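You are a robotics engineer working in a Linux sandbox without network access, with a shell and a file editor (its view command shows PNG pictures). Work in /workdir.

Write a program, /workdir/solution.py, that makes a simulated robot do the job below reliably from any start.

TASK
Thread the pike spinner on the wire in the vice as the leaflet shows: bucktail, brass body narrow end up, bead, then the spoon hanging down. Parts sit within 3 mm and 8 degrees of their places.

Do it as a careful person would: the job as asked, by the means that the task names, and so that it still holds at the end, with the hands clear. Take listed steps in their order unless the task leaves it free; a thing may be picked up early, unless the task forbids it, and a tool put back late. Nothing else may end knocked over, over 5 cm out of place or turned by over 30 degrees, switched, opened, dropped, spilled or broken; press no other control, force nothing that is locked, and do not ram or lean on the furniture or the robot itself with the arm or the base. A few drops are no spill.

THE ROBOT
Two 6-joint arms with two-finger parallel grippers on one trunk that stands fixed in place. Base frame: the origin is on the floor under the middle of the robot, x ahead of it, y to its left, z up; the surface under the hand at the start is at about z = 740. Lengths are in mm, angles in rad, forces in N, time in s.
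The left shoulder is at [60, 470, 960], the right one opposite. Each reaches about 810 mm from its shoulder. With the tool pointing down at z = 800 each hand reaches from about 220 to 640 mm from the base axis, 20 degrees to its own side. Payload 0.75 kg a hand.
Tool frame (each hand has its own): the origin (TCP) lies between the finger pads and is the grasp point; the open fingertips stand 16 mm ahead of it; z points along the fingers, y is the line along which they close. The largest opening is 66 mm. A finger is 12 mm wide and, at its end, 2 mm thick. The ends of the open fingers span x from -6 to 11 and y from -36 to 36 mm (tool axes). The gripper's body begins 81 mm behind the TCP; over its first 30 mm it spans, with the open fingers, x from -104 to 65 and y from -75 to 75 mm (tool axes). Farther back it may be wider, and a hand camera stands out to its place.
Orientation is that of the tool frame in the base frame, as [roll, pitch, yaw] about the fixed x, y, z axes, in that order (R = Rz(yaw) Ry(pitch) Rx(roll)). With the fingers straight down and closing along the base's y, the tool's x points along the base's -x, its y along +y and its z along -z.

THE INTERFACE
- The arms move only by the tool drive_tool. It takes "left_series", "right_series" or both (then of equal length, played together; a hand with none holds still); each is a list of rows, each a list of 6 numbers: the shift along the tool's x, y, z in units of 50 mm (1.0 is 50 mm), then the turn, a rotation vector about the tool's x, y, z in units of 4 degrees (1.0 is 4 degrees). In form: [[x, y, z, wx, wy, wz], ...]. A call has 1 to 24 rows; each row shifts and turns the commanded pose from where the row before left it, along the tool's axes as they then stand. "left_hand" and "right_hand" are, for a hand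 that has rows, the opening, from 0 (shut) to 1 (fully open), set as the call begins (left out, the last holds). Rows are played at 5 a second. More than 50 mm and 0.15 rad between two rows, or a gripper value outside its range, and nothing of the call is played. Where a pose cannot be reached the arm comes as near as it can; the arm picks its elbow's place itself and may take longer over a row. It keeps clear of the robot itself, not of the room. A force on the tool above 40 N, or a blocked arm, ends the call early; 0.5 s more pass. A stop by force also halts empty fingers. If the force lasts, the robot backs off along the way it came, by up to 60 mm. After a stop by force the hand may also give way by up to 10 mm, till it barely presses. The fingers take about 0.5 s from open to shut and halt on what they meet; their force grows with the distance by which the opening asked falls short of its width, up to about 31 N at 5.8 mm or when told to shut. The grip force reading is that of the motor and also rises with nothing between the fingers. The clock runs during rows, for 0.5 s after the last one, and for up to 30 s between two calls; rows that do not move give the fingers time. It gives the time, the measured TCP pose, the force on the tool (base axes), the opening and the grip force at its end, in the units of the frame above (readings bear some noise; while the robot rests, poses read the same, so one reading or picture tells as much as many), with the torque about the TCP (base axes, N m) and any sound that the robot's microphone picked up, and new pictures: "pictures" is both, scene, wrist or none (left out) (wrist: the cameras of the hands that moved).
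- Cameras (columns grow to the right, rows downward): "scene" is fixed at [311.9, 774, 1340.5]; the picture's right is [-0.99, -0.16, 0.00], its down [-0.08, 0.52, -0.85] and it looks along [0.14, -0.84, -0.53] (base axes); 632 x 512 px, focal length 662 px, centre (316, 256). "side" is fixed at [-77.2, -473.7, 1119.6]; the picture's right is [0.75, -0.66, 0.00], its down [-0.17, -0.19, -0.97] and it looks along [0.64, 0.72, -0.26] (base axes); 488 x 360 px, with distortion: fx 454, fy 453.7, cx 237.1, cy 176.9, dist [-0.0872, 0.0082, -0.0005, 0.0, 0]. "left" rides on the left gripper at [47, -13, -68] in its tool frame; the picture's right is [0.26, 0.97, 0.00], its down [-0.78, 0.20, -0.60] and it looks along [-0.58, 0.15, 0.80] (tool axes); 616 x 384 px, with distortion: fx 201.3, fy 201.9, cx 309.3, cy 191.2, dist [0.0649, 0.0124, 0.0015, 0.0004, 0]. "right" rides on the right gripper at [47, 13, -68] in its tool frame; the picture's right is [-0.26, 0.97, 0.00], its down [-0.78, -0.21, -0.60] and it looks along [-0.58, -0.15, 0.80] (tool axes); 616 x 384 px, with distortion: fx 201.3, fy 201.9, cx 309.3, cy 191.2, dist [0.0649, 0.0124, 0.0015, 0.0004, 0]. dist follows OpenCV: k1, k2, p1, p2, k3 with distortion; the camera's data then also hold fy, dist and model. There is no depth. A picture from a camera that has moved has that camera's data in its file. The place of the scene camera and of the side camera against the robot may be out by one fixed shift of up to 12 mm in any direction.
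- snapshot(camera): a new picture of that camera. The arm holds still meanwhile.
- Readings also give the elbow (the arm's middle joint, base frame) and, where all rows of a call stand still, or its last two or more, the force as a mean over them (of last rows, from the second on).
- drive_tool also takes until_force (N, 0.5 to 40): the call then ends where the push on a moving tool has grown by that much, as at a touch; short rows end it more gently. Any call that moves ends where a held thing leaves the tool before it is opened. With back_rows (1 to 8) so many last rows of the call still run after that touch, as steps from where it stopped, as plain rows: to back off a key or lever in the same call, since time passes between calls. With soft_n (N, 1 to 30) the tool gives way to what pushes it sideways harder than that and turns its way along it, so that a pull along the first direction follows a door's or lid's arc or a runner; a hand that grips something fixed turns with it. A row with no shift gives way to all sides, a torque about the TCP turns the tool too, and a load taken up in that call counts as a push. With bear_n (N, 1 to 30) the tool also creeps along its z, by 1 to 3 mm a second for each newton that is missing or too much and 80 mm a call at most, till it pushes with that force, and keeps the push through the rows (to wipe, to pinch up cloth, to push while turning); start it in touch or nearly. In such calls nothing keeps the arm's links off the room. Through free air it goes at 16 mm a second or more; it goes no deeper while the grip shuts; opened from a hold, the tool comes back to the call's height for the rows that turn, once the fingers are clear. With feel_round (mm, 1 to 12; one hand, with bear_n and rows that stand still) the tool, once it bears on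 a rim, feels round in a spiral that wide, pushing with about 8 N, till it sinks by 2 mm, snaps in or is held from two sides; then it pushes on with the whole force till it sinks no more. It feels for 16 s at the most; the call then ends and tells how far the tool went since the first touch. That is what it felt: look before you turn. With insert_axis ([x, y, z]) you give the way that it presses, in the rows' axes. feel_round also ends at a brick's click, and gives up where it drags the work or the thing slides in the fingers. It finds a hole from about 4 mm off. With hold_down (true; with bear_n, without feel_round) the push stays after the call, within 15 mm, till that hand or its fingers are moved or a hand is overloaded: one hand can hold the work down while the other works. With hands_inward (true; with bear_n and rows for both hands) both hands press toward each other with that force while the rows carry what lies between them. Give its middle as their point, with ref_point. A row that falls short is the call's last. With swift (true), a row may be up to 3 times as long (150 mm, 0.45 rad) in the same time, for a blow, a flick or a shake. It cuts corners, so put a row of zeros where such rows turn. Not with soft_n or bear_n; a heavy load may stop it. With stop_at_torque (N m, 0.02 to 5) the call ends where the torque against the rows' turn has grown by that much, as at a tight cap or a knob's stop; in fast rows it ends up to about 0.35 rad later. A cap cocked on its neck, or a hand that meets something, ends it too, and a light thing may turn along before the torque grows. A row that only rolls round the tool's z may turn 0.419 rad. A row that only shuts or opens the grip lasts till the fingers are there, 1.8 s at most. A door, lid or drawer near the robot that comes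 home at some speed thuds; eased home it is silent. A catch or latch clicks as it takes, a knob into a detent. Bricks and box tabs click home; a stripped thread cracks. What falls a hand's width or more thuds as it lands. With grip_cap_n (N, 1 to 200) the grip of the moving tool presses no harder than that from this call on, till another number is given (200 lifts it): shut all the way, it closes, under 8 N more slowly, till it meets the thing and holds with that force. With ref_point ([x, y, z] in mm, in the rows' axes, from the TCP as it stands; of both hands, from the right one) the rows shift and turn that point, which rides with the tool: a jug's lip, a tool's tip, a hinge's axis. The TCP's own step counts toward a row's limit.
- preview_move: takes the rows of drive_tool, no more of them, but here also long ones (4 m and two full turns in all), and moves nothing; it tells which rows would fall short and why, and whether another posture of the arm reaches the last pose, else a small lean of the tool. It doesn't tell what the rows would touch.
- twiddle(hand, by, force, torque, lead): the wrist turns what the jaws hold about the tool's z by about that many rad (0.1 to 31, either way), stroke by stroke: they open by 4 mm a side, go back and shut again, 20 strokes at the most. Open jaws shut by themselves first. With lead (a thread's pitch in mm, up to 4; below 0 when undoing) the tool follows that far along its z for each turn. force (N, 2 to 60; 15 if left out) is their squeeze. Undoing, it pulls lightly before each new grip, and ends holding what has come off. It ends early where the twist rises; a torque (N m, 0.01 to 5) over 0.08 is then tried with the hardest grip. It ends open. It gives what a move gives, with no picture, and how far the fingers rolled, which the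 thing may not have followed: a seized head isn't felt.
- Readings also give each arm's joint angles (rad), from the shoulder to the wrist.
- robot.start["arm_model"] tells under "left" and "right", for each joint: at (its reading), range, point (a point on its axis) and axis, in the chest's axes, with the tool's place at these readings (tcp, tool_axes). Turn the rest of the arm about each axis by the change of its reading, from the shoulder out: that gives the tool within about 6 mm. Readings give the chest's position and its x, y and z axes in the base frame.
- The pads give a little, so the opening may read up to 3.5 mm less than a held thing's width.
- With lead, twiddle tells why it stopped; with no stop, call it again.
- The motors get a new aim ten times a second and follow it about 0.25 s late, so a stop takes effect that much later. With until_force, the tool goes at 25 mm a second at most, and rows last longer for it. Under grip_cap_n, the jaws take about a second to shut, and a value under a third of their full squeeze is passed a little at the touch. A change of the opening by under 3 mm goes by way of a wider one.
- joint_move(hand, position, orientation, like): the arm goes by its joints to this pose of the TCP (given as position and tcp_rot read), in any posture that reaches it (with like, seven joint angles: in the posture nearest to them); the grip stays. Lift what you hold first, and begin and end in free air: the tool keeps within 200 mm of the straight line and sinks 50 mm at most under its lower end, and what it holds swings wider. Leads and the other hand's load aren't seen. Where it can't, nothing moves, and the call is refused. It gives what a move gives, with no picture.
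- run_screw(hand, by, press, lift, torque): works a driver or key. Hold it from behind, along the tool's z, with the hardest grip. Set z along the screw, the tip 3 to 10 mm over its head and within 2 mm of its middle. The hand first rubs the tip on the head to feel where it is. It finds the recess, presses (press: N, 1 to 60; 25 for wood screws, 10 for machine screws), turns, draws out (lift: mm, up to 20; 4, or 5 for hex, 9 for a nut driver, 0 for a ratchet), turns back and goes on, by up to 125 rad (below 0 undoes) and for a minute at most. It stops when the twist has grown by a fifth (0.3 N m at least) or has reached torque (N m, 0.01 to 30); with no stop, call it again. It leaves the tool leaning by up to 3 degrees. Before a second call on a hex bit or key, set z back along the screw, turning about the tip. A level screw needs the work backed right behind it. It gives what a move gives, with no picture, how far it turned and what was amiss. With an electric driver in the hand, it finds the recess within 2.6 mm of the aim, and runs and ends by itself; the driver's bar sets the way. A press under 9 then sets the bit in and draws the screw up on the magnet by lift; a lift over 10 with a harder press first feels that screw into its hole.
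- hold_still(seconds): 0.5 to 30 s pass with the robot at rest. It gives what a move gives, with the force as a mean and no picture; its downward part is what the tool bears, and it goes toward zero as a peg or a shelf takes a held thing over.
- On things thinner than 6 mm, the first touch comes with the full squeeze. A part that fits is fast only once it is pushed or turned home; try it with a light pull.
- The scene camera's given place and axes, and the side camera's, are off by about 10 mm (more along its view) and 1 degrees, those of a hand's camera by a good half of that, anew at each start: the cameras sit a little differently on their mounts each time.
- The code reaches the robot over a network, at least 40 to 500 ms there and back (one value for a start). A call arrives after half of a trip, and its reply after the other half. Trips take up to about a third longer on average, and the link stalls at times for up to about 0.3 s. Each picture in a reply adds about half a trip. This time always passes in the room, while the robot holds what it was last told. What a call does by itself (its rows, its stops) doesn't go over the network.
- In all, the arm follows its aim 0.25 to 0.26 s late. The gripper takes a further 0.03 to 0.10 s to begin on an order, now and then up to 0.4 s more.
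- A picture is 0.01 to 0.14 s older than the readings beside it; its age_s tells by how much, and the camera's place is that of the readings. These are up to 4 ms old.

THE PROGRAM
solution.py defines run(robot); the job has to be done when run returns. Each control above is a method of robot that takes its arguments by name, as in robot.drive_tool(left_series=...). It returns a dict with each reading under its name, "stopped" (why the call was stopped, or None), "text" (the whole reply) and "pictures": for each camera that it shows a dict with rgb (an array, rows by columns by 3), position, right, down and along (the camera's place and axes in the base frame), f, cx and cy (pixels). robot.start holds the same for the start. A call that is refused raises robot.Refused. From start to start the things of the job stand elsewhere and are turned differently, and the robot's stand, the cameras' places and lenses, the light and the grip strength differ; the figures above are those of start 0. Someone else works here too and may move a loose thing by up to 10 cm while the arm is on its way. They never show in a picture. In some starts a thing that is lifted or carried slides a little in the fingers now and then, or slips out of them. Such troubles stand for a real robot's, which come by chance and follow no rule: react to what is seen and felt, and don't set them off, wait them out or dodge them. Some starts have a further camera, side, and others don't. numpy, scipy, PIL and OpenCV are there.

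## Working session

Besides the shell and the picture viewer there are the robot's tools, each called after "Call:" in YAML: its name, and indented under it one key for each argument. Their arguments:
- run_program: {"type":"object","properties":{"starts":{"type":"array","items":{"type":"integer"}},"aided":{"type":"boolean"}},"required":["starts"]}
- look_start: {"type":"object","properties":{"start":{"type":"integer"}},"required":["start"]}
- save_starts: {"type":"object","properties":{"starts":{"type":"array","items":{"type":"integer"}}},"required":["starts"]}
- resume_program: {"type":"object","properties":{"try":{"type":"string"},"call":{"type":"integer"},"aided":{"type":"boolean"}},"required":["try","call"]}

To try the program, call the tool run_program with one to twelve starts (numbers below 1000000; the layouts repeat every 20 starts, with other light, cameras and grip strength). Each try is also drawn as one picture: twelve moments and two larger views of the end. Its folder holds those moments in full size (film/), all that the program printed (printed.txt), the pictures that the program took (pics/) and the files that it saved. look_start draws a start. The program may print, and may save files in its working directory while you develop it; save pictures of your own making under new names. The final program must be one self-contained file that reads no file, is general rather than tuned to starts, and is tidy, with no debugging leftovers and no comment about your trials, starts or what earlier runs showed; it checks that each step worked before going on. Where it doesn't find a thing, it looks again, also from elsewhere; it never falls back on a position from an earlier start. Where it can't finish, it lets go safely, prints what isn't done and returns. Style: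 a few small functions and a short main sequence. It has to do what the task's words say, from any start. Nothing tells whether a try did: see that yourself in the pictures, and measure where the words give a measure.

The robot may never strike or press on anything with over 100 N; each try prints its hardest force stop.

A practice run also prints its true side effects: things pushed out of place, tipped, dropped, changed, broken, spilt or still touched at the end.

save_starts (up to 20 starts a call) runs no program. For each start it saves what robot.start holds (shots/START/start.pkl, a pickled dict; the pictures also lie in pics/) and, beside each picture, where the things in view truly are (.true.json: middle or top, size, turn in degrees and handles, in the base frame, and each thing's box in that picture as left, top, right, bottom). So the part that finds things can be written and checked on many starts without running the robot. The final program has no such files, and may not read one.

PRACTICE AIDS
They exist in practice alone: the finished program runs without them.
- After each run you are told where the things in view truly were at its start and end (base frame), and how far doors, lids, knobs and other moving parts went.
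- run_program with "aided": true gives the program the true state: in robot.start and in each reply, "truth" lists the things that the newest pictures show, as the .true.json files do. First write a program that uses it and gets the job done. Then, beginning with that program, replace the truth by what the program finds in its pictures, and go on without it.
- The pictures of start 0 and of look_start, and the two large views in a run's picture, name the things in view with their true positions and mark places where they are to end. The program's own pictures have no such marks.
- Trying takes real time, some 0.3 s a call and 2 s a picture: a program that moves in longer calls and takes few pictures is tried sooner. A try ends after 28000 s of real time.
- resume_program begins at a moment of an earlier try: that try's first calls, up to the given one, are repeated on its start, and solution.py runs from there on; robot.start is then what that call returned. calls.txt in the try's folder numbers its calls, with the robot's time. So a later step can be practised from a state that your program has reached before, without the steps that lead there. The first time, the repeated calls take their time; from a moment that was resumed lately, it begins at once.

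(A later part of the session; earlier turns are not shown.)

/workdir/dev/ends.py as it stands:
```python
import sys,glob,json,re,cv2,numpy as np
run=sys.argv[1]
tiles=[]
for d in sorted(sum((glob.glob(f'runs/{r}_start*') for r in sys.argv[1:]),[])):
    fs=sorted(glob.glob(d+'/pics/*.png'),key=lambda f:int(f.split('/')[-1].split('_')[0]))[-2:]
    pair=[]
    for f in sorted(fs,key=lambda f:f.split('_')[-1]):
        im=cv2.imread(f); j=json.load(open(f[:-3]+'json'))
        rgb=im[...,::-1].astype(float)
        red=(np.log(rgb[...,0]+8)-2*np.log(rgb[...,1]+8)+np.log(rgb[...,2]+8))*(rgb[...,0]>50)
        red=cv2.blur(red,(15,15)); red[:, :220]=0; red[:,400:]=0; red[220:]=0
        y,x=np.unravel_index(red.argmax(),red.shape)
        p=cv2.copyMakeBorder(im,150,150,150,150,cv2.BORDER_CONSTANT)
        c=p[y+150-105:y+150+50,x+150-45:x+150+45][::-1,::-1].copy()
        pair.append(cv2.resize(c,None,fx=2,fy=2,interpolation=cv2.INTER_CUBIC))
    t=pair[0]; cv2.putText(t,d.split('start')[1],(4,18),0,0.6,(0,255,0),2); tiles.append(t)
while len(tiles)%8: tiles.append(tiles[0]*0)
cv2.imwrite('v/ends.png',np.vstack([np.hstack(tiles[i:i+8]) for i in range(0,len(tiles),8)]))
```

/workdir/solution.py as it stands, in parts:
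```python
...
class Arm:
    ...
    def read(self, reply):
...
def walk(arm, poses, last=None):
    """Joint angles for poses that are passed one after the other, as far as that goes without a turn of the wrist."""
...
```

Call:
run_program:
  starts: [360,361,362,363,364,365,366,367,368,369,370,371]

```text
start 360: the program ran to its end; ended at 615 s after 324 calls; force stops 0; side effects: none; picture: runs/066_start360/film.png
truly, at the start (base frame, mm): yellow bucktail middle [379.0, 71.0, 760.0], turned -82.0 degrees; brass spinner body middle [423.0, -58.0, 764.0], turned 108.0 degrees; red bead middle [569.0, 209.0, 757.0], turned 145.0 degrees; spinner spoon middle [436.0, -14.0, 758.0], turned 155.0 degrees; spinner vice middle [520.0, 50.0, 846.0], turned -90.0 degrees; spinner board middle [520.0, 50.0, 779.0], turned -90.0 degrees
truly, at the end (base frame, mm): yellow bucktail middle [520.0, 50.0, 832.0], turned -24.0 degrees; brass spinner body middle [520.0, 50.0, 866.0], turned 152.0 degrees; red bead middle [520.0, 50.0, 887.0], turned 89.0 degrees; spinner spoon middle [522.0, 45.0, 880.0], turned -89.0 degrees
The spinner is threaded.

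start 361: the program ran to its end; ended at 896 s after 410 calls; force stops 0; side effects: none; picture: runs/066_start361/film.png
truly, at the start (base frame, mm): yellow bucktail middle [556.0, 71.0, 770.0], turned 35.0 degrees; brass spinner body middle [512.0, 268.0, 764.0], turned 98.0 degrees; red bead middle [495.0, -107.0, 747.0], turned -162.0 degrees; spinner spoon middle [464.0, -45.0, 758.0], turned -137.0 degrees; spinner vice middle [520.0, 150.0, 846.0], turned -90.0 degrees; spinner board middle [520.0, 150.0, 779.0], turned -90.0 degrees; pike spinner leaflet middle [780.0, 161.0, 873.0], turned -81.0 degrees
truly, at the end (base frame, mm): yellow bucktail middle [520.0, 150.0, 832.0], turned -40.0 degrees; brass spinner body middle [520.0, 150.0, 866.0], turned 60.0 degrees; red bead middle [520.0, 149.0, 887.0], turned 144.0 degrees; spinner spoon middle [521.0, 145.0, 880.0], turned -89.0 degrees; spinner vice middle [520.0, 150.0, 846.0], turned -89.0 degrees
The spinner is threaded.

start 362: the program ran to its end; ended at 741 s after 377 calls; force stops 0; side effects: none; picture: runs/066_start362/film.png
truly, at the start (base frame, mm): yellow bucktail middle [564.0, 146.0, 770.0], turned 33.0 degrees; brass spinner body middle [552.0, -152.0, 764.0], turned -128.0 degrees; red bead middle [461.0, 198.0, 757.0], turned -77.0 degrees; spinner spoon middle [438.0, -109.0, 758.0], turned 32.0 degrees; spinner vice middle [520.0, 50.0, 846.0], turned -90.0 degrees; spinner board middle [520.0, 50.0, 779.0], turned -90.0 degrees
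truly, at the end (base frame, mm): yellow bucktail middle [521.0, 50.0, 832.0], turned 68.0 degrees; brass spinner body middle [521.0, 50.0, 866.0], turned -148.0 degrees; red bead middle [520.0, 51.0, 887.0], turned -117.0 degrees; spinner spoon middle [521.0, 46.0, 880.0], turned -89.0 degrees
The spinner is threaded.

start 363: the program ran to its end; ended at 540 s after 289 calls; force stops 0; side effects: none; picture: runs/066_start363/film.png
truly, at the start (base frame, mm): yellow bucktail middle [429.0, -101.0, 770.0], turned 26.0 degrees; brass spinner body middle [430.0, -150.0, 764.0], turned -8.0 degrees; red bead middle [611.0, 155.0, 757.0], turned -137.0 degrees; spinner spoon middle [378.0, -58.0, 744.0], turned 147.0 degrees; spinner vice middle [520.0, -50.0, 846.0], turned -90.0 degrees; spinner board middle [520.0, -50.0, 779.0], turned -90.0 degrees
truly, at the end (base frame, mm): yellow bucktail middle [519.0, -50.0, 832.0], turned 115.0 degrees; brass spinner body middle [519.0, -50.0, 866.0], turned 41.0 degrees; red bead middle [519.0, -50.0, 887.0], turned -121.0 degrees; spinner spoon middle [520.0, -54.0, 880.0], turned -86.0 degrees
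The spinner is threaded.

start 364: the program ran to its end; ended at 824 s after 420 calls; force stops 0; side effects: none; picture: runs/066_start364/film.png
truly, at the start (base frame, mm): yellow bucktail middle [532.0, 301.0, 760.0], turned 135.0 degrees; brass spinner body middle [621.0, 72.0, 764.0], turned 39.0 degrees; red bead middle [457.0, -153.0, 757.0], turned 59.0 degrees; spinner spoon middle [447.0, 88.0, 758.0], turned -71.0 degrees; spinner vice middle [520.0, 50.0, 846.0], turned -90.0 degrees; spinner board middle [520.0, 50.0, 779.0], turned -90.0 degrees
truly, at the end (base frame, mm): yellow bucktail middle [520.0, 52.0, 832.0], turned 156.0 degrees; brass spinner body middle [520.0, 52.0, 866.0], turned 24.0 degrees; red bead middle [519.0, 52.0, 887.0], turned 51.0 degrees; spinner spoon middle [520.0, 47.0, 880.0], turned -91.0 degrees
Trying again: the bead does not go on the wire.
The spinner is threaded.

start 365: the program ran to its end; ended at 707 s after 380 calls; force stops 0; side effects: none; picture: runs/066_start365/film.png
truly, at the start (base frame, mm): yellow bucktail middle [522.0, 154.0, 770.0], turned -144.0 degrees; brass spinner body middle [533.0, -285.0, 747.0], turned 23.0 degrees; red bead middle [543.0, -201.0, 757.0], turned -83.0 degrees; spinner spoon middle [367.0, -37.0, 744.0], turned 27.0 degrees; spinner vice middle [520.0, -50.0, 846.0], turned -90.0 degrees; spinner board middle [520.0, -50.0, 779.0], turned -90.0 degrees
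truly, at the end (base frame, mm): yellow bucktail middle [521.0, -49.0, 832.0], turned 132.0 degrees; brass spinner body middle [521.0, -49.0, 866.0], turned 96.0 degrees; red bead middle [521.0, -49.0, 887.0], turned -147.0 degrees; spinner spoon middle [521.0, -53.0, 880.0], turned -91.0 degrees
The spinner is threaded.

start 366: the program ran to its end; ended at 651 s after 331 calls; force stops 0; side effects: none; picture: runs/066_start366/film.png
truly, at the start (base frame, mm): yellow bucktail middle [422.0, 239.0, 770.0], turned -7.0 degrees; brass spinner body middle [420.0, 331.0, 764.0], turned 60.0 degrees; red bead middle [383.0, -41.0, 747.0], turned 105.0 degrees; spinner spoon middle [590.0, 212.0, 758.0], turned 137.0 degrees; spinner vice middle [520.0, 150.0, 846.0], turned -90.0 degrees; spinner board middle [520.0, 150.0, 779.0], turned -90.0 degrees
truly, at the end (base frame, mm): yellow bucktail middle [520.0, 150.0, 832.0], turned -145.0 degrees; brass spinner body middle [519.0, 151.0, 866.0], turned 11.0 degrees; red bead middle [519.0, 151.0, 887.0], turned 156.0 degrees; spinner spoon middle [520.0, 146.0, 880.0], turned -87.0 degrees
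The spinner is threaded.

start 367: the program ran to its end; ended at 680 s after 353 calls; force stops 0; side effects: none; picture: runs/066_start367/film.png
truly, at the start (base frame, mm): yellow bucktail middle [496.0, 305.0, 770.0], turned -56.0 degrees; brass spinner body middle [536.0, -30.0, 764.0], turned 12.0 degrees; red bead middle [437.0, 274.0, 757.0], turned 16.0 degrees; spinner spoon middle [453.0, -113.0, 744.0], turned -148.0 degrees; spinner vice middle [520.0, 150.0, 846.0], turned -90.0 degrees; spinner board middle [520.0, 150.0, 779.0], turned -90.0 degrees; pike spinner leaflet middle [768.0, 122.0, 873.0], turned -92.0 degrees
truly, at the end (base frame, mm): yellow bucktail middle [520.0, 151.0, 832.0], turned -47.0 degrees; brass spinner body middle [520.0, 151.0, 866.0], turned -67.0 degrees; red bead middle [521.0, 151.0, 887.0], turned -34.0 degrees; spinner spoon middle [520.0, 147.0, 880.0], turned -89.0 degrees
The spinner is threaded.

start 368: the program ran to its end; ended at 708 s after 381 calls; force stops 0; side effects: none; picture: runs/066_start368/film.png
truly, at the start (base frame, mm): yellow bucktail middle [430.0, 169.0, 760.0], turned 176.0 degrees; brass spinner body middle [558.0, 202.0, 764.0], turned 40.0 degrees; red bead middle [432.0, -74.0, 747.0], turned -84.0 degrees; spinner spoon middle [630.0, 275.0, 758.0], turned 73.0 degrees; spinner vice middle [570.0, 100.0, 846.0], turned -90.0 degrees; spinner board middle [570.0, 100.0, 779.0], turned -90.0 degrees
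truly, at the end (base frame, mm): yellow bucktail middle [569.0, 100.0, 832.0], turned 107.0 degrees; brass spinner body middle [570.0, 100.0, 866.0], turned -17.0 degrees; red bead middle [569.0, 100.0, 887.0], turned -83.0 degrees; spinner spoon middle [569.0, 96.0, 880.0], turned -89.0 degrees
The spinner is threaded.

start 369: the program ran to its end; ended at 554 s after 302 calls; force stops 0; side effects: none; picture: runs/066_start369/film.png
truly, at the start (base frame, mm): yellow bucktail middle [414.0, -24.0, 770.0], turned -162.0 degrees; brass spinner body middle [498.0, -107.0, 764.0], turned -136.0 degrees; red bead middle [401.0, -69.0, 747.0], turned 80.0 degrees; spinner spoon middle [471.0, 191.0, 758.0], turned -125.0 degrees; spinner vice middle [520.0, 50.0, 846.0], turned -90.0 degrees; spinner board middle [520.0, 50.0, 779.0], turned -90.0 degrees
truly, at the end (base frame, mm): yellow bucktail middle [519.0, 49.0, 832.0], turned -127.0 degrees; brass spinner body middle [520.0, 49.0, 866.0], turned 155.0 degrees; red bead middle [519.0, 49.0, 887.0], turned 128.0 degrees; spinner spoon middle [520.0, 45.0, 880.0], turned -87.0 degrees
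The spinner is threaded.

start 370: the program ran to its end; ended at 852 s after 397 calls; force stops 0; side effects: none; picture: runs/066_start370/film.png
truly, at the start (base frame, mm): yellow bucktail middle [423.0, -34.0, 770.0], turned 1.0 degrees; brass spinner body middle [668.0, 159.0, 747.0], turned -99.0 degrees; red bead middle [547.0, 281.0, 747.0], turned 64.0 degrees; spinner spoon middle [437.0, 9.0, 758.0], turned 152.0 degrees; spinner vice middle [520.0, 50.0, 846.0], turned -90.0 degrees; spinner board middle [520.0, 50.0, 779.0], turned -90.0 degrees
truly, at the end (base frame, mm): yellow bucktail middle [520.0, 49.0, 832.0], turned 46.0 degrees; brass spinner body middle [520.0, 49.0, 866.0], turned -77.0 degrees; red bead middle [520.0, 49.0, 887.0], turned 122.0 degrees; spinner spoon middle [520.0, 44.0, 880.0], turned -87.0 degrees
The spinner is threaded.

start 371: the program ran to its end; ended at 817 s after 347 calls; force stops 0; side effects: none; picture: runs/066_start371/film.png
truly, at the start (base frame, mm): yellow bucktail middle [375.0, 52.0, 760.0], turned -35.0 degrees; brass spinner body middle [425.0, 222.0, 764.0], turned 113.0 degrees; red bead middle [428.0, 76.0, 757.0], turned -122.0 degrees; spinner spoon middle [376.0, -35.0, 744.0], turned 110.0 degrees; spinner vice middle [520.0, 150.0, 846.0], turned -90.0 degrees; spinner board middle [520.0, 150.0, 779.0], turned -90.0 degrees; pike spinner leaflet middle [774.0, 159.0, 873.0], turned -92.0 degrees
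truly, at the end (base frame, mm): yellow bucktail middle [521.0, 150.0, 832.0], turned -49.0 degrees; brass spinner body middle [521.0, 150.0, 866.0], turned 65.0 degrees; red bead middle [521.0, 150.0, 887.0], turned -102.0 degrees; spinner spoon middle [521.0, 146.0, 880.0], turned -90.0 degrees
The spinner is threaded.
```

Call:
run_program:
  starts: [372,373,374,375,376,377,378,379,394,397,398,399]

```text
start 372: the program ran to its end; ended at 1558 s after 863 calls; force stops 0; side effects: none; picture: runs/067_start372/film.png
truly, at the start (base frame, mm): yellow bucktail middle [377.0, -17.0, 760.0], turned -71.0 degrees; brass spinner body middle [486.0, 105.0, 764.0], turned 155.0 degrees; red bead middle [425.0, -91.0, 757.0], turned -97.0 degrees; spinner spoon middle [455.0, 57.0, 758.0], turned 131.0 degrees; spinner vice middle [520.0, -50.0, 846.0], turned -90.0 degrees; spinner board middle [520.0, -50.0, 779.0], turned -90.0 degrees
truly, at the end (base frame, mm): yellow bucktail middle [520.0, -50.0, 832.0], turned -15.0 degrees; brass spinner body middle [520.0, -50.0, 866.0], turned 51.0 degrees; red bead middle [521.0, -50.0, 887.0], turned -177.0 degrees; spinner spoon middle [521.0, -54.0, 880.0], turned -93.0 degrees
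Trying again: the left hand stopped: stopped in row 2 (left hand): the held thing left the tool; the commanded pose is now the measured one.
Trying again: the bead is not where it was.
Trying again: the bead does not go on the wire.
Trying again: the bead does not go on the wire.
Trying again: the left hand stopped: stopped in row 1 (left hand): the held thing left the tool; the commanded pose is now the measured one.
The spinner is threaded.

start 373: the program ran to its end; ended at 868 s after 431 calls; force stops 0; side effects: none; picture: runs/067_start373/film.png
truly, at the start (base frame, mm): yellow bucktail middle [514.0, -72.0, 770.0], turned 14.0 degrees; brass spinner body middle [541.0, 218.0, 754.0], turned -138.0 degrees; red bead middle [452.0, 23.0, 747.0], turned -11.0 degrees; spinner spoon middle [488.0, -251.0, 744.0], turned 59.0 degrees; spinner vice middle [570.0, 0.0, 846.0], turned -90.0 degrees; spinner board middle [570.0, 0.0, 779.0], turned -90.0 degrees
truly, at the end (base frame, mm): yellow bucktail middle [570.0, -1.0, 832.0], turned 44.0 degrees; brass spinner body middle [570.0, 0.0, 866.0], turned 63.0 degrees; red bead middle [569.0, 0.0, 887.0], turned -75.0 degrees; spinner spoon middle [570.0, -4.0, 880.0], turned -88.0 degrees
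Trying again: the left hand stopped: stopped in row 9 (left hand): the held thing left the tool; the commanded pose is now the measured one.
Trying again: the fingers do not get round the body.
The spinner is threaded.

start 374: the program ran to its end; ended at 626 s after 338 calls; force stops 0; side effects: none; picture: runs/067_start374/film.png
truly, at the start (base frame, mm): yellow bucktail middle [501.0, 201.0, 770.0], turned -64.0 degrees; brass spinner body middle [375.0, 78.0, 754.0], turned -81.0 degrees; red bead middle [610.0, 60.0, 757.0], turned 5.0 degrees; spinner spoon middle [416.0, 28.0, 750.0], turned -178.0 degrees; spinner vice middle [520.0, 50.0, 846.0], turned -90.0 degrees; spinner board middle [520.0, 50.0, 779.0], turned -90.0 degrees
truly, at the end (base frame, mm): yellow bucktail middle [521.0, 51.0, 832.0], turned 159.0 degrees; brass spinner body middle [520.0, 51.0, 866.0], turned -58.0 degrees; red bead middle [521.0, 52.0, 887.0], turned 6.0 degrees; spinner spoon middle [521.0, 45.0, 880.0], turned -93.0 degrees
The spinner is threaded.

start 375: the program ran to its end; ended at 750 s after 412 calls; force stops 0; side effects: none; picture: runs/067_start375/film.png
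truly, at the start (base frame, mm): yellow bucktail middle [477.0, 146.0, 771.0], turned -89.0 degrees; brass spinner body middle [443.0, 246.0, 764.0], turned 17.0 degrees; red bead middle [416.0, 29.0, 757.0], turned 115.0 degrees; spinner spoon middle [549.0, 133.0, 758.0], turned -157.0 degrees; spinner vice middle [520.0, 50.0, 846.0], turned -90.0 degrees; spinner board middle [520.0, 50.0, 779.0], turned -90.0 degrees
truly, at the end (base frame, mm): yellow bucktail middle [520.0, 51.0, 832.0], turned 31.0 degrees; brass spinner body middle [519.0, 51.0, 866.0], turned -114.0 degrees; red bead middle [519.0, 50.0, 887.0], turned 155.0 degrees; spinner spoon middle [519.0, 46.0, 880.0], turned -91.0 degrees
Trying again: the bucktail stuck on a pin of the board.
The spinner is threaded.

start 376: the program ran to its end; ended at 606 s after 336 calls; force stops 0; side effects: none; picture: runs/067_start376/film.png
truly, at the start (base frame, mm): yellow bucktail middle [505.0, 261.0, 750.0], turned -174.0 degrees; brass spinner body middle [575.0, 116.0, 764.0], turned -12.0 degrees; red bead middle [589.0, -218.0, 747.0], turned -11.0 degrees; spinner spoon middle [457.0, -145.0, 751.0], turned -172.0 degrees; spinner vice middle [570.0, 0.0, 846.0], turned -90.0 degrees; spinner board middle [570.0, 0.0, 779.0], turned -90.0 degrees
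truly, at the end (base frame, mm): yellow bucktail middle [569.0, 0.0, 832.0], turned -30.0 degrees; brass spinner body middle [569.0, 0.0, 866.0], turned -55.0 degrees; red bead middle [570.0, 0.0, 887.0], turned -26.0 degrees; spinner spoon middle [569.0, -4.0, 880.0], turned -93.0 degrees
The spinner is threaded.

start 377: the program ran to its end; ended at 810 s after 383 calls; force stops 0; side effects: none; picture: runs/067_start377/film.png
truly, at the start (base frame, mm): yellow bucktail middle [566.0, 226.0, 770.0], turned -46.0 degrees; brass spinner body middle [560.0, 158.0, 764.0], turned 7.0 degrees; red bead middle [500.0, -21.0, 747.0], turned 70.0 degrees; spinner spoon middle [490.0, -152.0, 748.0], turned -98.0 degrees
truly, at the end (base frame, mm): yellow bucktail middle [620.0, 51.0, 832.0], turned -38.0 degrees; brass spinner body middle [620.0, 51.0, 866.0], turned 52.0 degrees; red bead middle [620.0, 50.0, 887.0], turned 12.0 degrees; spinner spoon middle [620.0, 46.0, 880.0], turned -87.0 degrees
The spinner is threaded.

start 378: the program ran to its end; ended at 1016 s after 536 calls; force stops 0; side effects: none; picture: runs/067_start378/film.png
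truly, at the start (base frame, mm): yellow bucktail middle [658.0, -175.0, 749.0], turned -74.0 degrees; brass spinner body middle [513.0, -254.0, 764.0], turned 141.0 degrees; red bead middle [497.0, 185.0, 748.0], turned 172.0 degrees; spinner spoon middle [544.0, -205.0, 758.0], turned -170.0 degrees; spinner vice middle [520.0, -50.0, 846.0], turned -90.0 degrees; spinner board middle [520.0, -50.0, 779.0], turned -90.0 degrees
truly, at the end (base frame, mm): yellow bucktail middle [520.0, -50.0, 832.0], turned -178.0 degrees; brass spinner body middle [520.0, -50.0, 866.0], turned 100.0 degrees; red bead middle [520.0, -51.0, 887.0], turned 80.0 degrees; spinner spoon middle [520.0, -54.0, 880.0], turned -90.0 degrees
The spinner is threaded.

start 379: the program ran to its end; ended at 649 s after 357 calls; force stops 0; side effects: none; picture: runs/067_start379/film.png
truly, at the start (base frame, mm): yellow bucktail middle [414.0, 153.0, 770.0], turned 146.0 degrees; brass spinner body middle [451.0, -58.0, 764.0], turned 53.0 degrees; red bead middle [592.0, 318.0, 757.0], turned 7.0 degrees; spinner spoon middle [387.0, -25.0, 744.0], turned -48.0 degrees; spinner vice middle [520.0, 150.0, 846.0], turned -90.0 degrees; spinner board middle [520.0, 150.0, 779.0], turned -90.0 degrees
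truly, at the end (base frame, mm): yellow bucktail middle [520.0, 151.0, 832.0], turned 98.0 degrees; brass spinner body middle [520.0, 152.0, 866.0], turned -14.0 degrees; red bead middle [520.0, 152.0, 887.0], turned 13.0 degrees; spinner spoon middle [521.0, 146.0, 880.0], turned -87.0 degrees; spinner vice middle [520.0, 151.0, 846.0], turned -90.0 degrees
The spinner is threaded.

start 394: the program ran to its end; ended at 688 s after 382 calls; force stops 0; side effects: none; picture: runs/067_start394/film.png
truly, at the start (base frame, mm): yellow bucktail middle [501.0, 201.0, 770.0], turned -64.0 degrees; brass spinner body middle [375.0, 78.0, 754.0], turned -80.0 degrees; red bead middle [610.0, 60.0, 757.0], turned 5.0 degrees; spinner spoon middle [416.0, 28.0, 750.0], turned -178.0 degrees; spinner vice middle [520.0, 50.0, 846.0], turned -90.0 degrees; spinner board middle [520.0, 50.0, 779.0], turned -90.0 degrees
truly, at the end (base frame, mm): yellow bucktail middle [519.0, 51.0, 832.0], turned -66.0 degrees; brass spinner body middle [519.0, 51.0, 866.0], turned -164.0 degrees; red bead middle [519.0, 51.0, 887.0], turned -11.0 degrees; spinner spoon middle [519.0, 47.0, 880.0], turned -89.0 degrees
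The spinner is threaded.

start 397: the program ran to its end; ended at 736 s after 365 calls; force stops 0; side effects: none; picture: runs/067_start397/film.png
truly, at the start (base frame, mm): yellow bucktail middle [566.0, 226.0, 770.0], turned -46.0 degrees; brass spinner body middle [560.0, 158.0, 764.0], turned 7.0 degrees; red bead middle [500.0, -21.0, 747.0], turned 70.0 degrees; spinner spoon middle [490.0, -152.0, 748.0], turned -98.0 degrees; spinner vice middle [620.0, 50.0, 846.0], turned -90.0 degrees
truly, at the end (base frame, mm): yellow bucktail middle [620.0, 51.0, 832.0], turned -19.0 degrees; brass spinner body middle [620.0, 51.0, 866.0], turned 17.0 degrees; red bead middle [620.0, 51.0, 887.0], turned 10.0 degrees; spinner spoon middle [620.0, 46.0, 880.0], turned -92.0 degrees
The spinner is threaded.

start 398: the program ran to its end; ended at 802 s after 399 calls; force stops 0; side effects: none; picture: runs/067_start398/film.png
truly, at the start (base frame, mm): yellow bucktail middle [658.0, -175.0, 749.0], turned -74.0 degrees; brass spinner body middle [513.0, -254.0, 764.0], turned 141.0 degrees; red bead middle [497.0, 185.0, 748.0], turned 172.0 degrees; spinner spoon middle [544.0, -205.0, 758.0], turned -170.0 degrees; spinner vice middle [520.0, -50.0, 846.0], turned -90.0 degrees; spinner board middle [520.0, -50.0, 779.0], turned -90.0 degrees
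truly, at the end (base frame, mm): yellow bucktail middle [521.0, -51.0, 832.0], turned -176.0 degrees; brass spinner body middle [521.0, -51.0, 866.0], turned 117.0 degrees; red bead middle [521.0, -51.0, 887.0], turned 102.0 degrees; spinner spoon middle [521.0, -55.0, 880.0], turned -90.0 degrees
The spinner is threaded.

start 399: the program ran to its end; ended at 673 s after 334 calls; force stops 0; side effects: none; picture: runs/067_start399/film.png
truly, at the start (base frame, mm): yellow bucktail middle [414.0, 153.0, 770.0], turned 146.0 degrees; brass spinner body middle [451.0, -58.0, 764.0], turned 53.0 degrees; red bead middle [592.0, 318.0, 757.0], turned 7.0 degrees; spinner spoon middle [387.0, -25.0, 744.0], turned -48.0 degrees; spinner vice middle [520.0, 150.0, 846.0], turned -90.0 degrees; spinner board middle [520.0, 150.0, 779.0], turned -90.0 degrees; pike spinner leaflet middle [774.0, 162.0, 873.0], turned -90.0 degrees
truly, at the end (base frame, mm): yellow bucktail middle [521.0, 151.0, 832.0], turned 130.0 degrees; brass spinner body middle [520.0, 151.0, 866.0], turned -13.0 degrees; red bead middle [521.0, 150.0, 887.0], turned 16.0 degrees; spinner spoon middle [521.0, 146.0, 880.0], turned -94.0 degrees; spinner vice middle [520.0, 150.0, 846.0], turned -90.0 degrees
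The spinner is threaded.
```

```bash
cd /workdir; python dev/ends.py 066 067
```

```text
(no output)
```

View /workdir/v/ends.png

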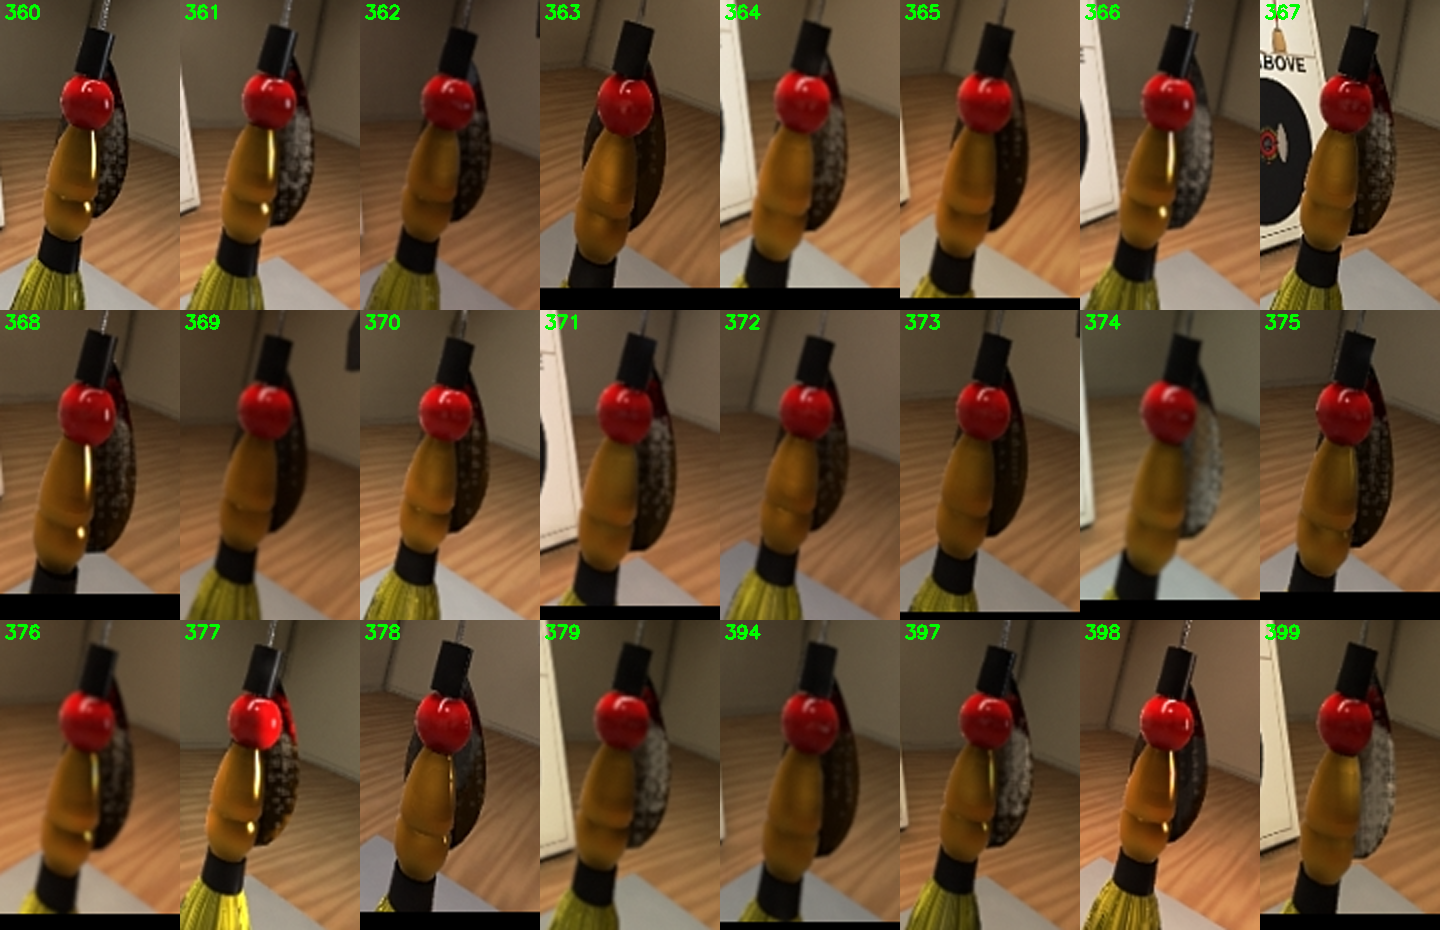

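```bash
cd /workdir; cmp solution.py runs/067_start399/solution.py && cmp solution.py runs/066_start360/solution.py && echo "same file as tested"; grep -nE "open\(|pickle|import (os|sys)|workdir|truth|TODO|start [0-9]" solution.py; grep -n "print(" solution.py; python - <<'E'
import glob,os,re,ast
for d in sorted(glob.glob('runs/06[67]_start*')):
    fs=sorted((int(os.path.basename(f).split('_')[0]),os.path.basename(f).split('_')[1][0]) for f in glob.glob(d+'/pics/*.png'))
    s=''.join(c for n,c in fs if n)
    print(d[-3:],len(s),'table searches:',len(re.findall('l{4,}r{5}',s))-1, s if d.endswith('378') else '')
src=open('solution.py').read(); t=ast.parse(src)
print('unused:',[n.name for n in ast.walk(t) if isinstance(n,(ast.FunctionDef,ast.ClassDef)) and len(re.findall(r'\b'+n.name+r'\b',src))<2 and n.name!='run'])
import cv2,numpy as np
fs=sorted(glob.glob('runs/067_start378/pics/*.png'),key=lambda f:int(os.path.basename(f).split('_')[0]))[14:]
T=[]
for f in fs:
    im=cv2.imread(f)[50:250,190:430]; im=cv2.resize(im,(132,110),interpolation=cv2.INTER_AREA); cv2.putText(im,os.path.basename(f)[:5],(2,12),0,.42,(0,255,0)); T.append(im)
while len(T)%12: T.append(T[0]*0)
cv2.imwrite('v/s378.png',np.vstack([np.hstack(T[i:i+12]) for i in range(0,len(T),12)]))
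E
```

```text
same file as tested
1762:    print("Trying again: the body sits upside down.")
1814:            print(f"Trying again: {trouble}.")
1835:            print(f"Trying again: {trouble}.")
1849:        print("The spinner is threaded.")
1851:        print(f"Not done: {', '.join(steps)}; {trouble}.")
360 71 table searches: 0 
361 85 table searches: 0 
362 77 table searches: 0 
363 67 table searches: 0 
364 92 table searches: 0 
365 82 table searches: 0 
366 71 table searches: 0 
367 77 table searches: 0 
368 86 table searches: 1 
369 67 table searches: 0 
370 84 table searches: 0 
371 73 table searches: 0 
372 193 table searches: 4 
373 102 table searches: 2 
374 71 table searches: 0 
375 86 table searches: 1 
376 72 table searches: 0 
377 79 table searches: 0 
378 111 table searches: 1 lllllrrrrrrrrlllllrrrrrrrrrrlllllllrlrlrlrrrrrrrrlrlrlrllllllllllllllllrlrlrlrlrrrrrrrrrlrlrlrlrrrllllrlllrlllr
379 75 table searches: 0 
394 84 table searches: 1 
397 75 table searches: 0 
398 84 table searches: 0 
399 71 table searches: 0 
unused: []
```

View /workdir/v/s378.png

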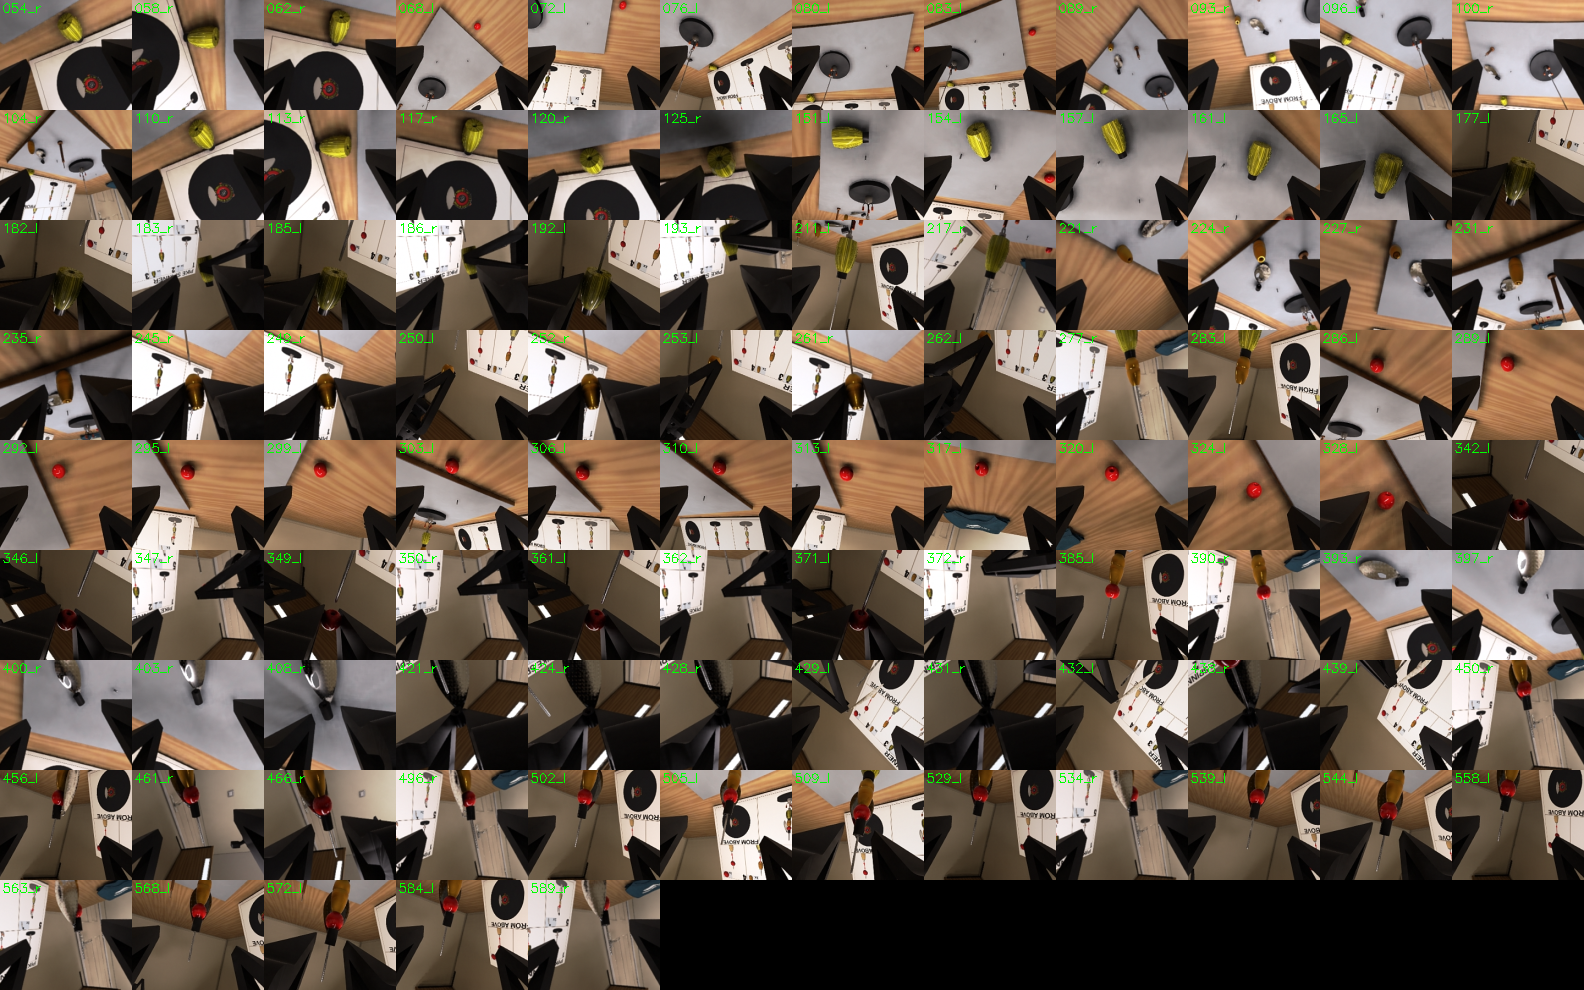

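```bash
cd /workdir; python - <<'E'
import glob,os,re,cv2,numpy as np
R=[]
for d in ('066_start368','067_start394','067_start372','067_start373'):
    fs=sorted(glob.glob(f'runs/{d}/pics/*.png'),key=lambda f:int(os.path.basename(f).split('_')[0]))
    fs=[f for f in fs if not os.path.basename(f).startswith('000')]
    s=''.join(os.path.basename(f).split('_')[1][0] for f in fs)
    for m in list(re.finditer('l{5}r{5}',s))[1:]:
        T=[]
        for f in fs[max(0,m.start()-8):m.start()]+fs[m.end():m.end()+3]:
            im=cv2.resize(cv2.imread(f)[30:250,178:442],(144,120),interpolation=cv2.INTER_AREA); cv2.putText(im,d[-3:]+' '+os.path.basename(f)[:5],(2,12),0,.42,(0,255,0)); T.append(im)
        R.append(np.hstack(T))
cv2.imwrite('v/srch.png',np.vstack(R))
E
rm -rf __pycache__; cmp solution.py runs/067_start399/solution.py && echo ok
```

```text
ok
```

View /workdir/v/srch.png

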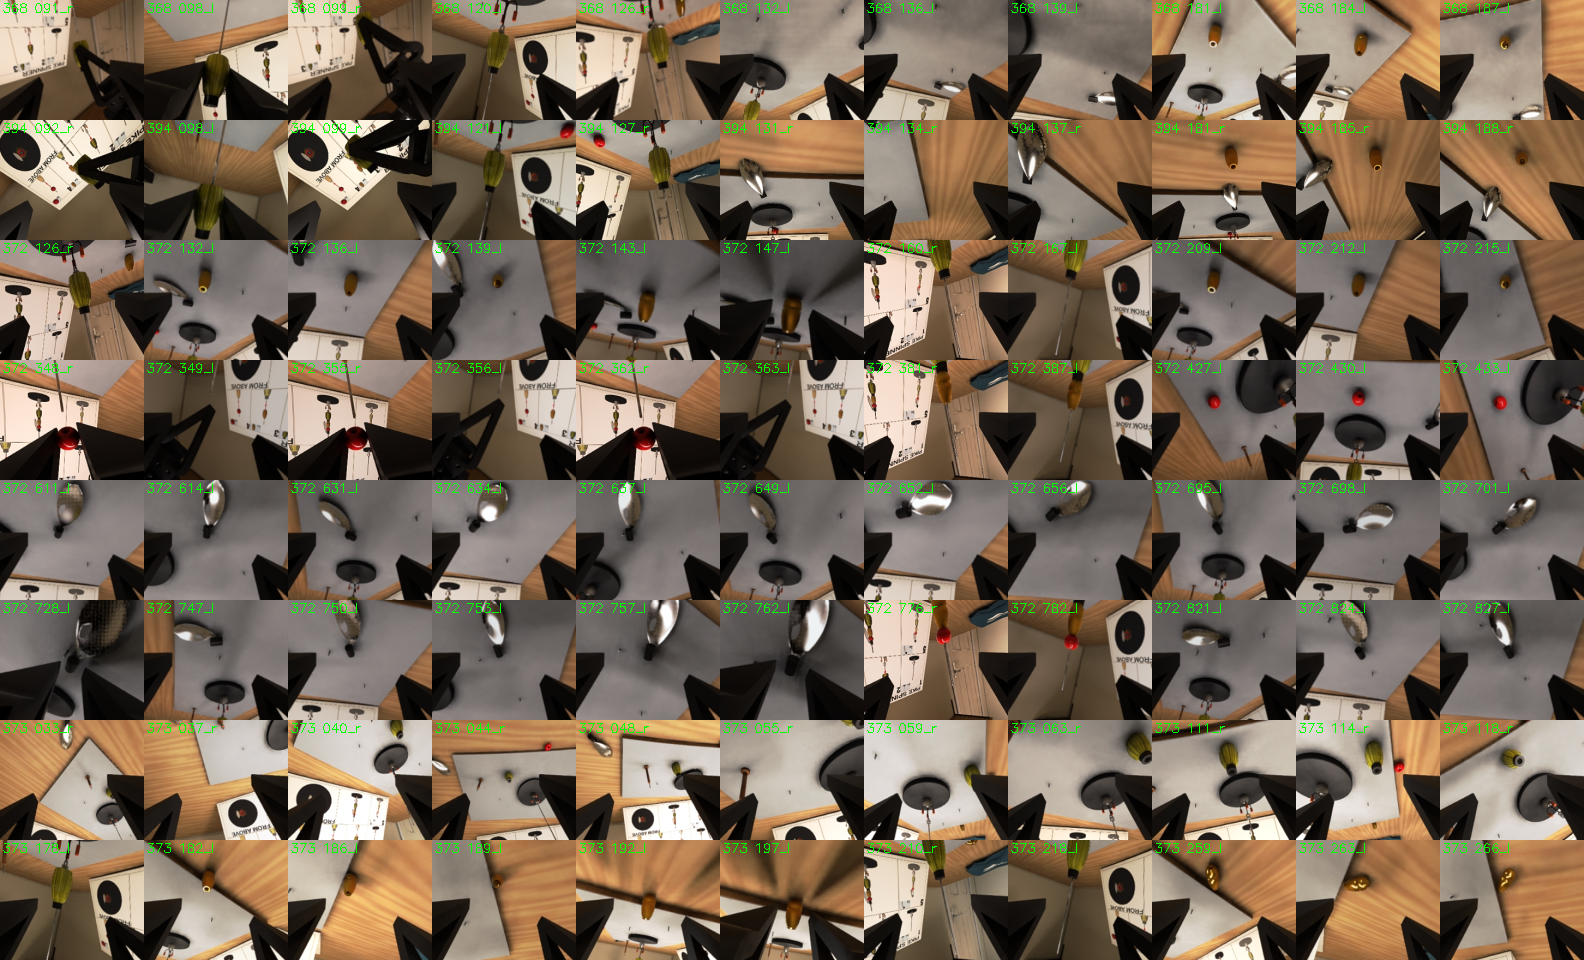

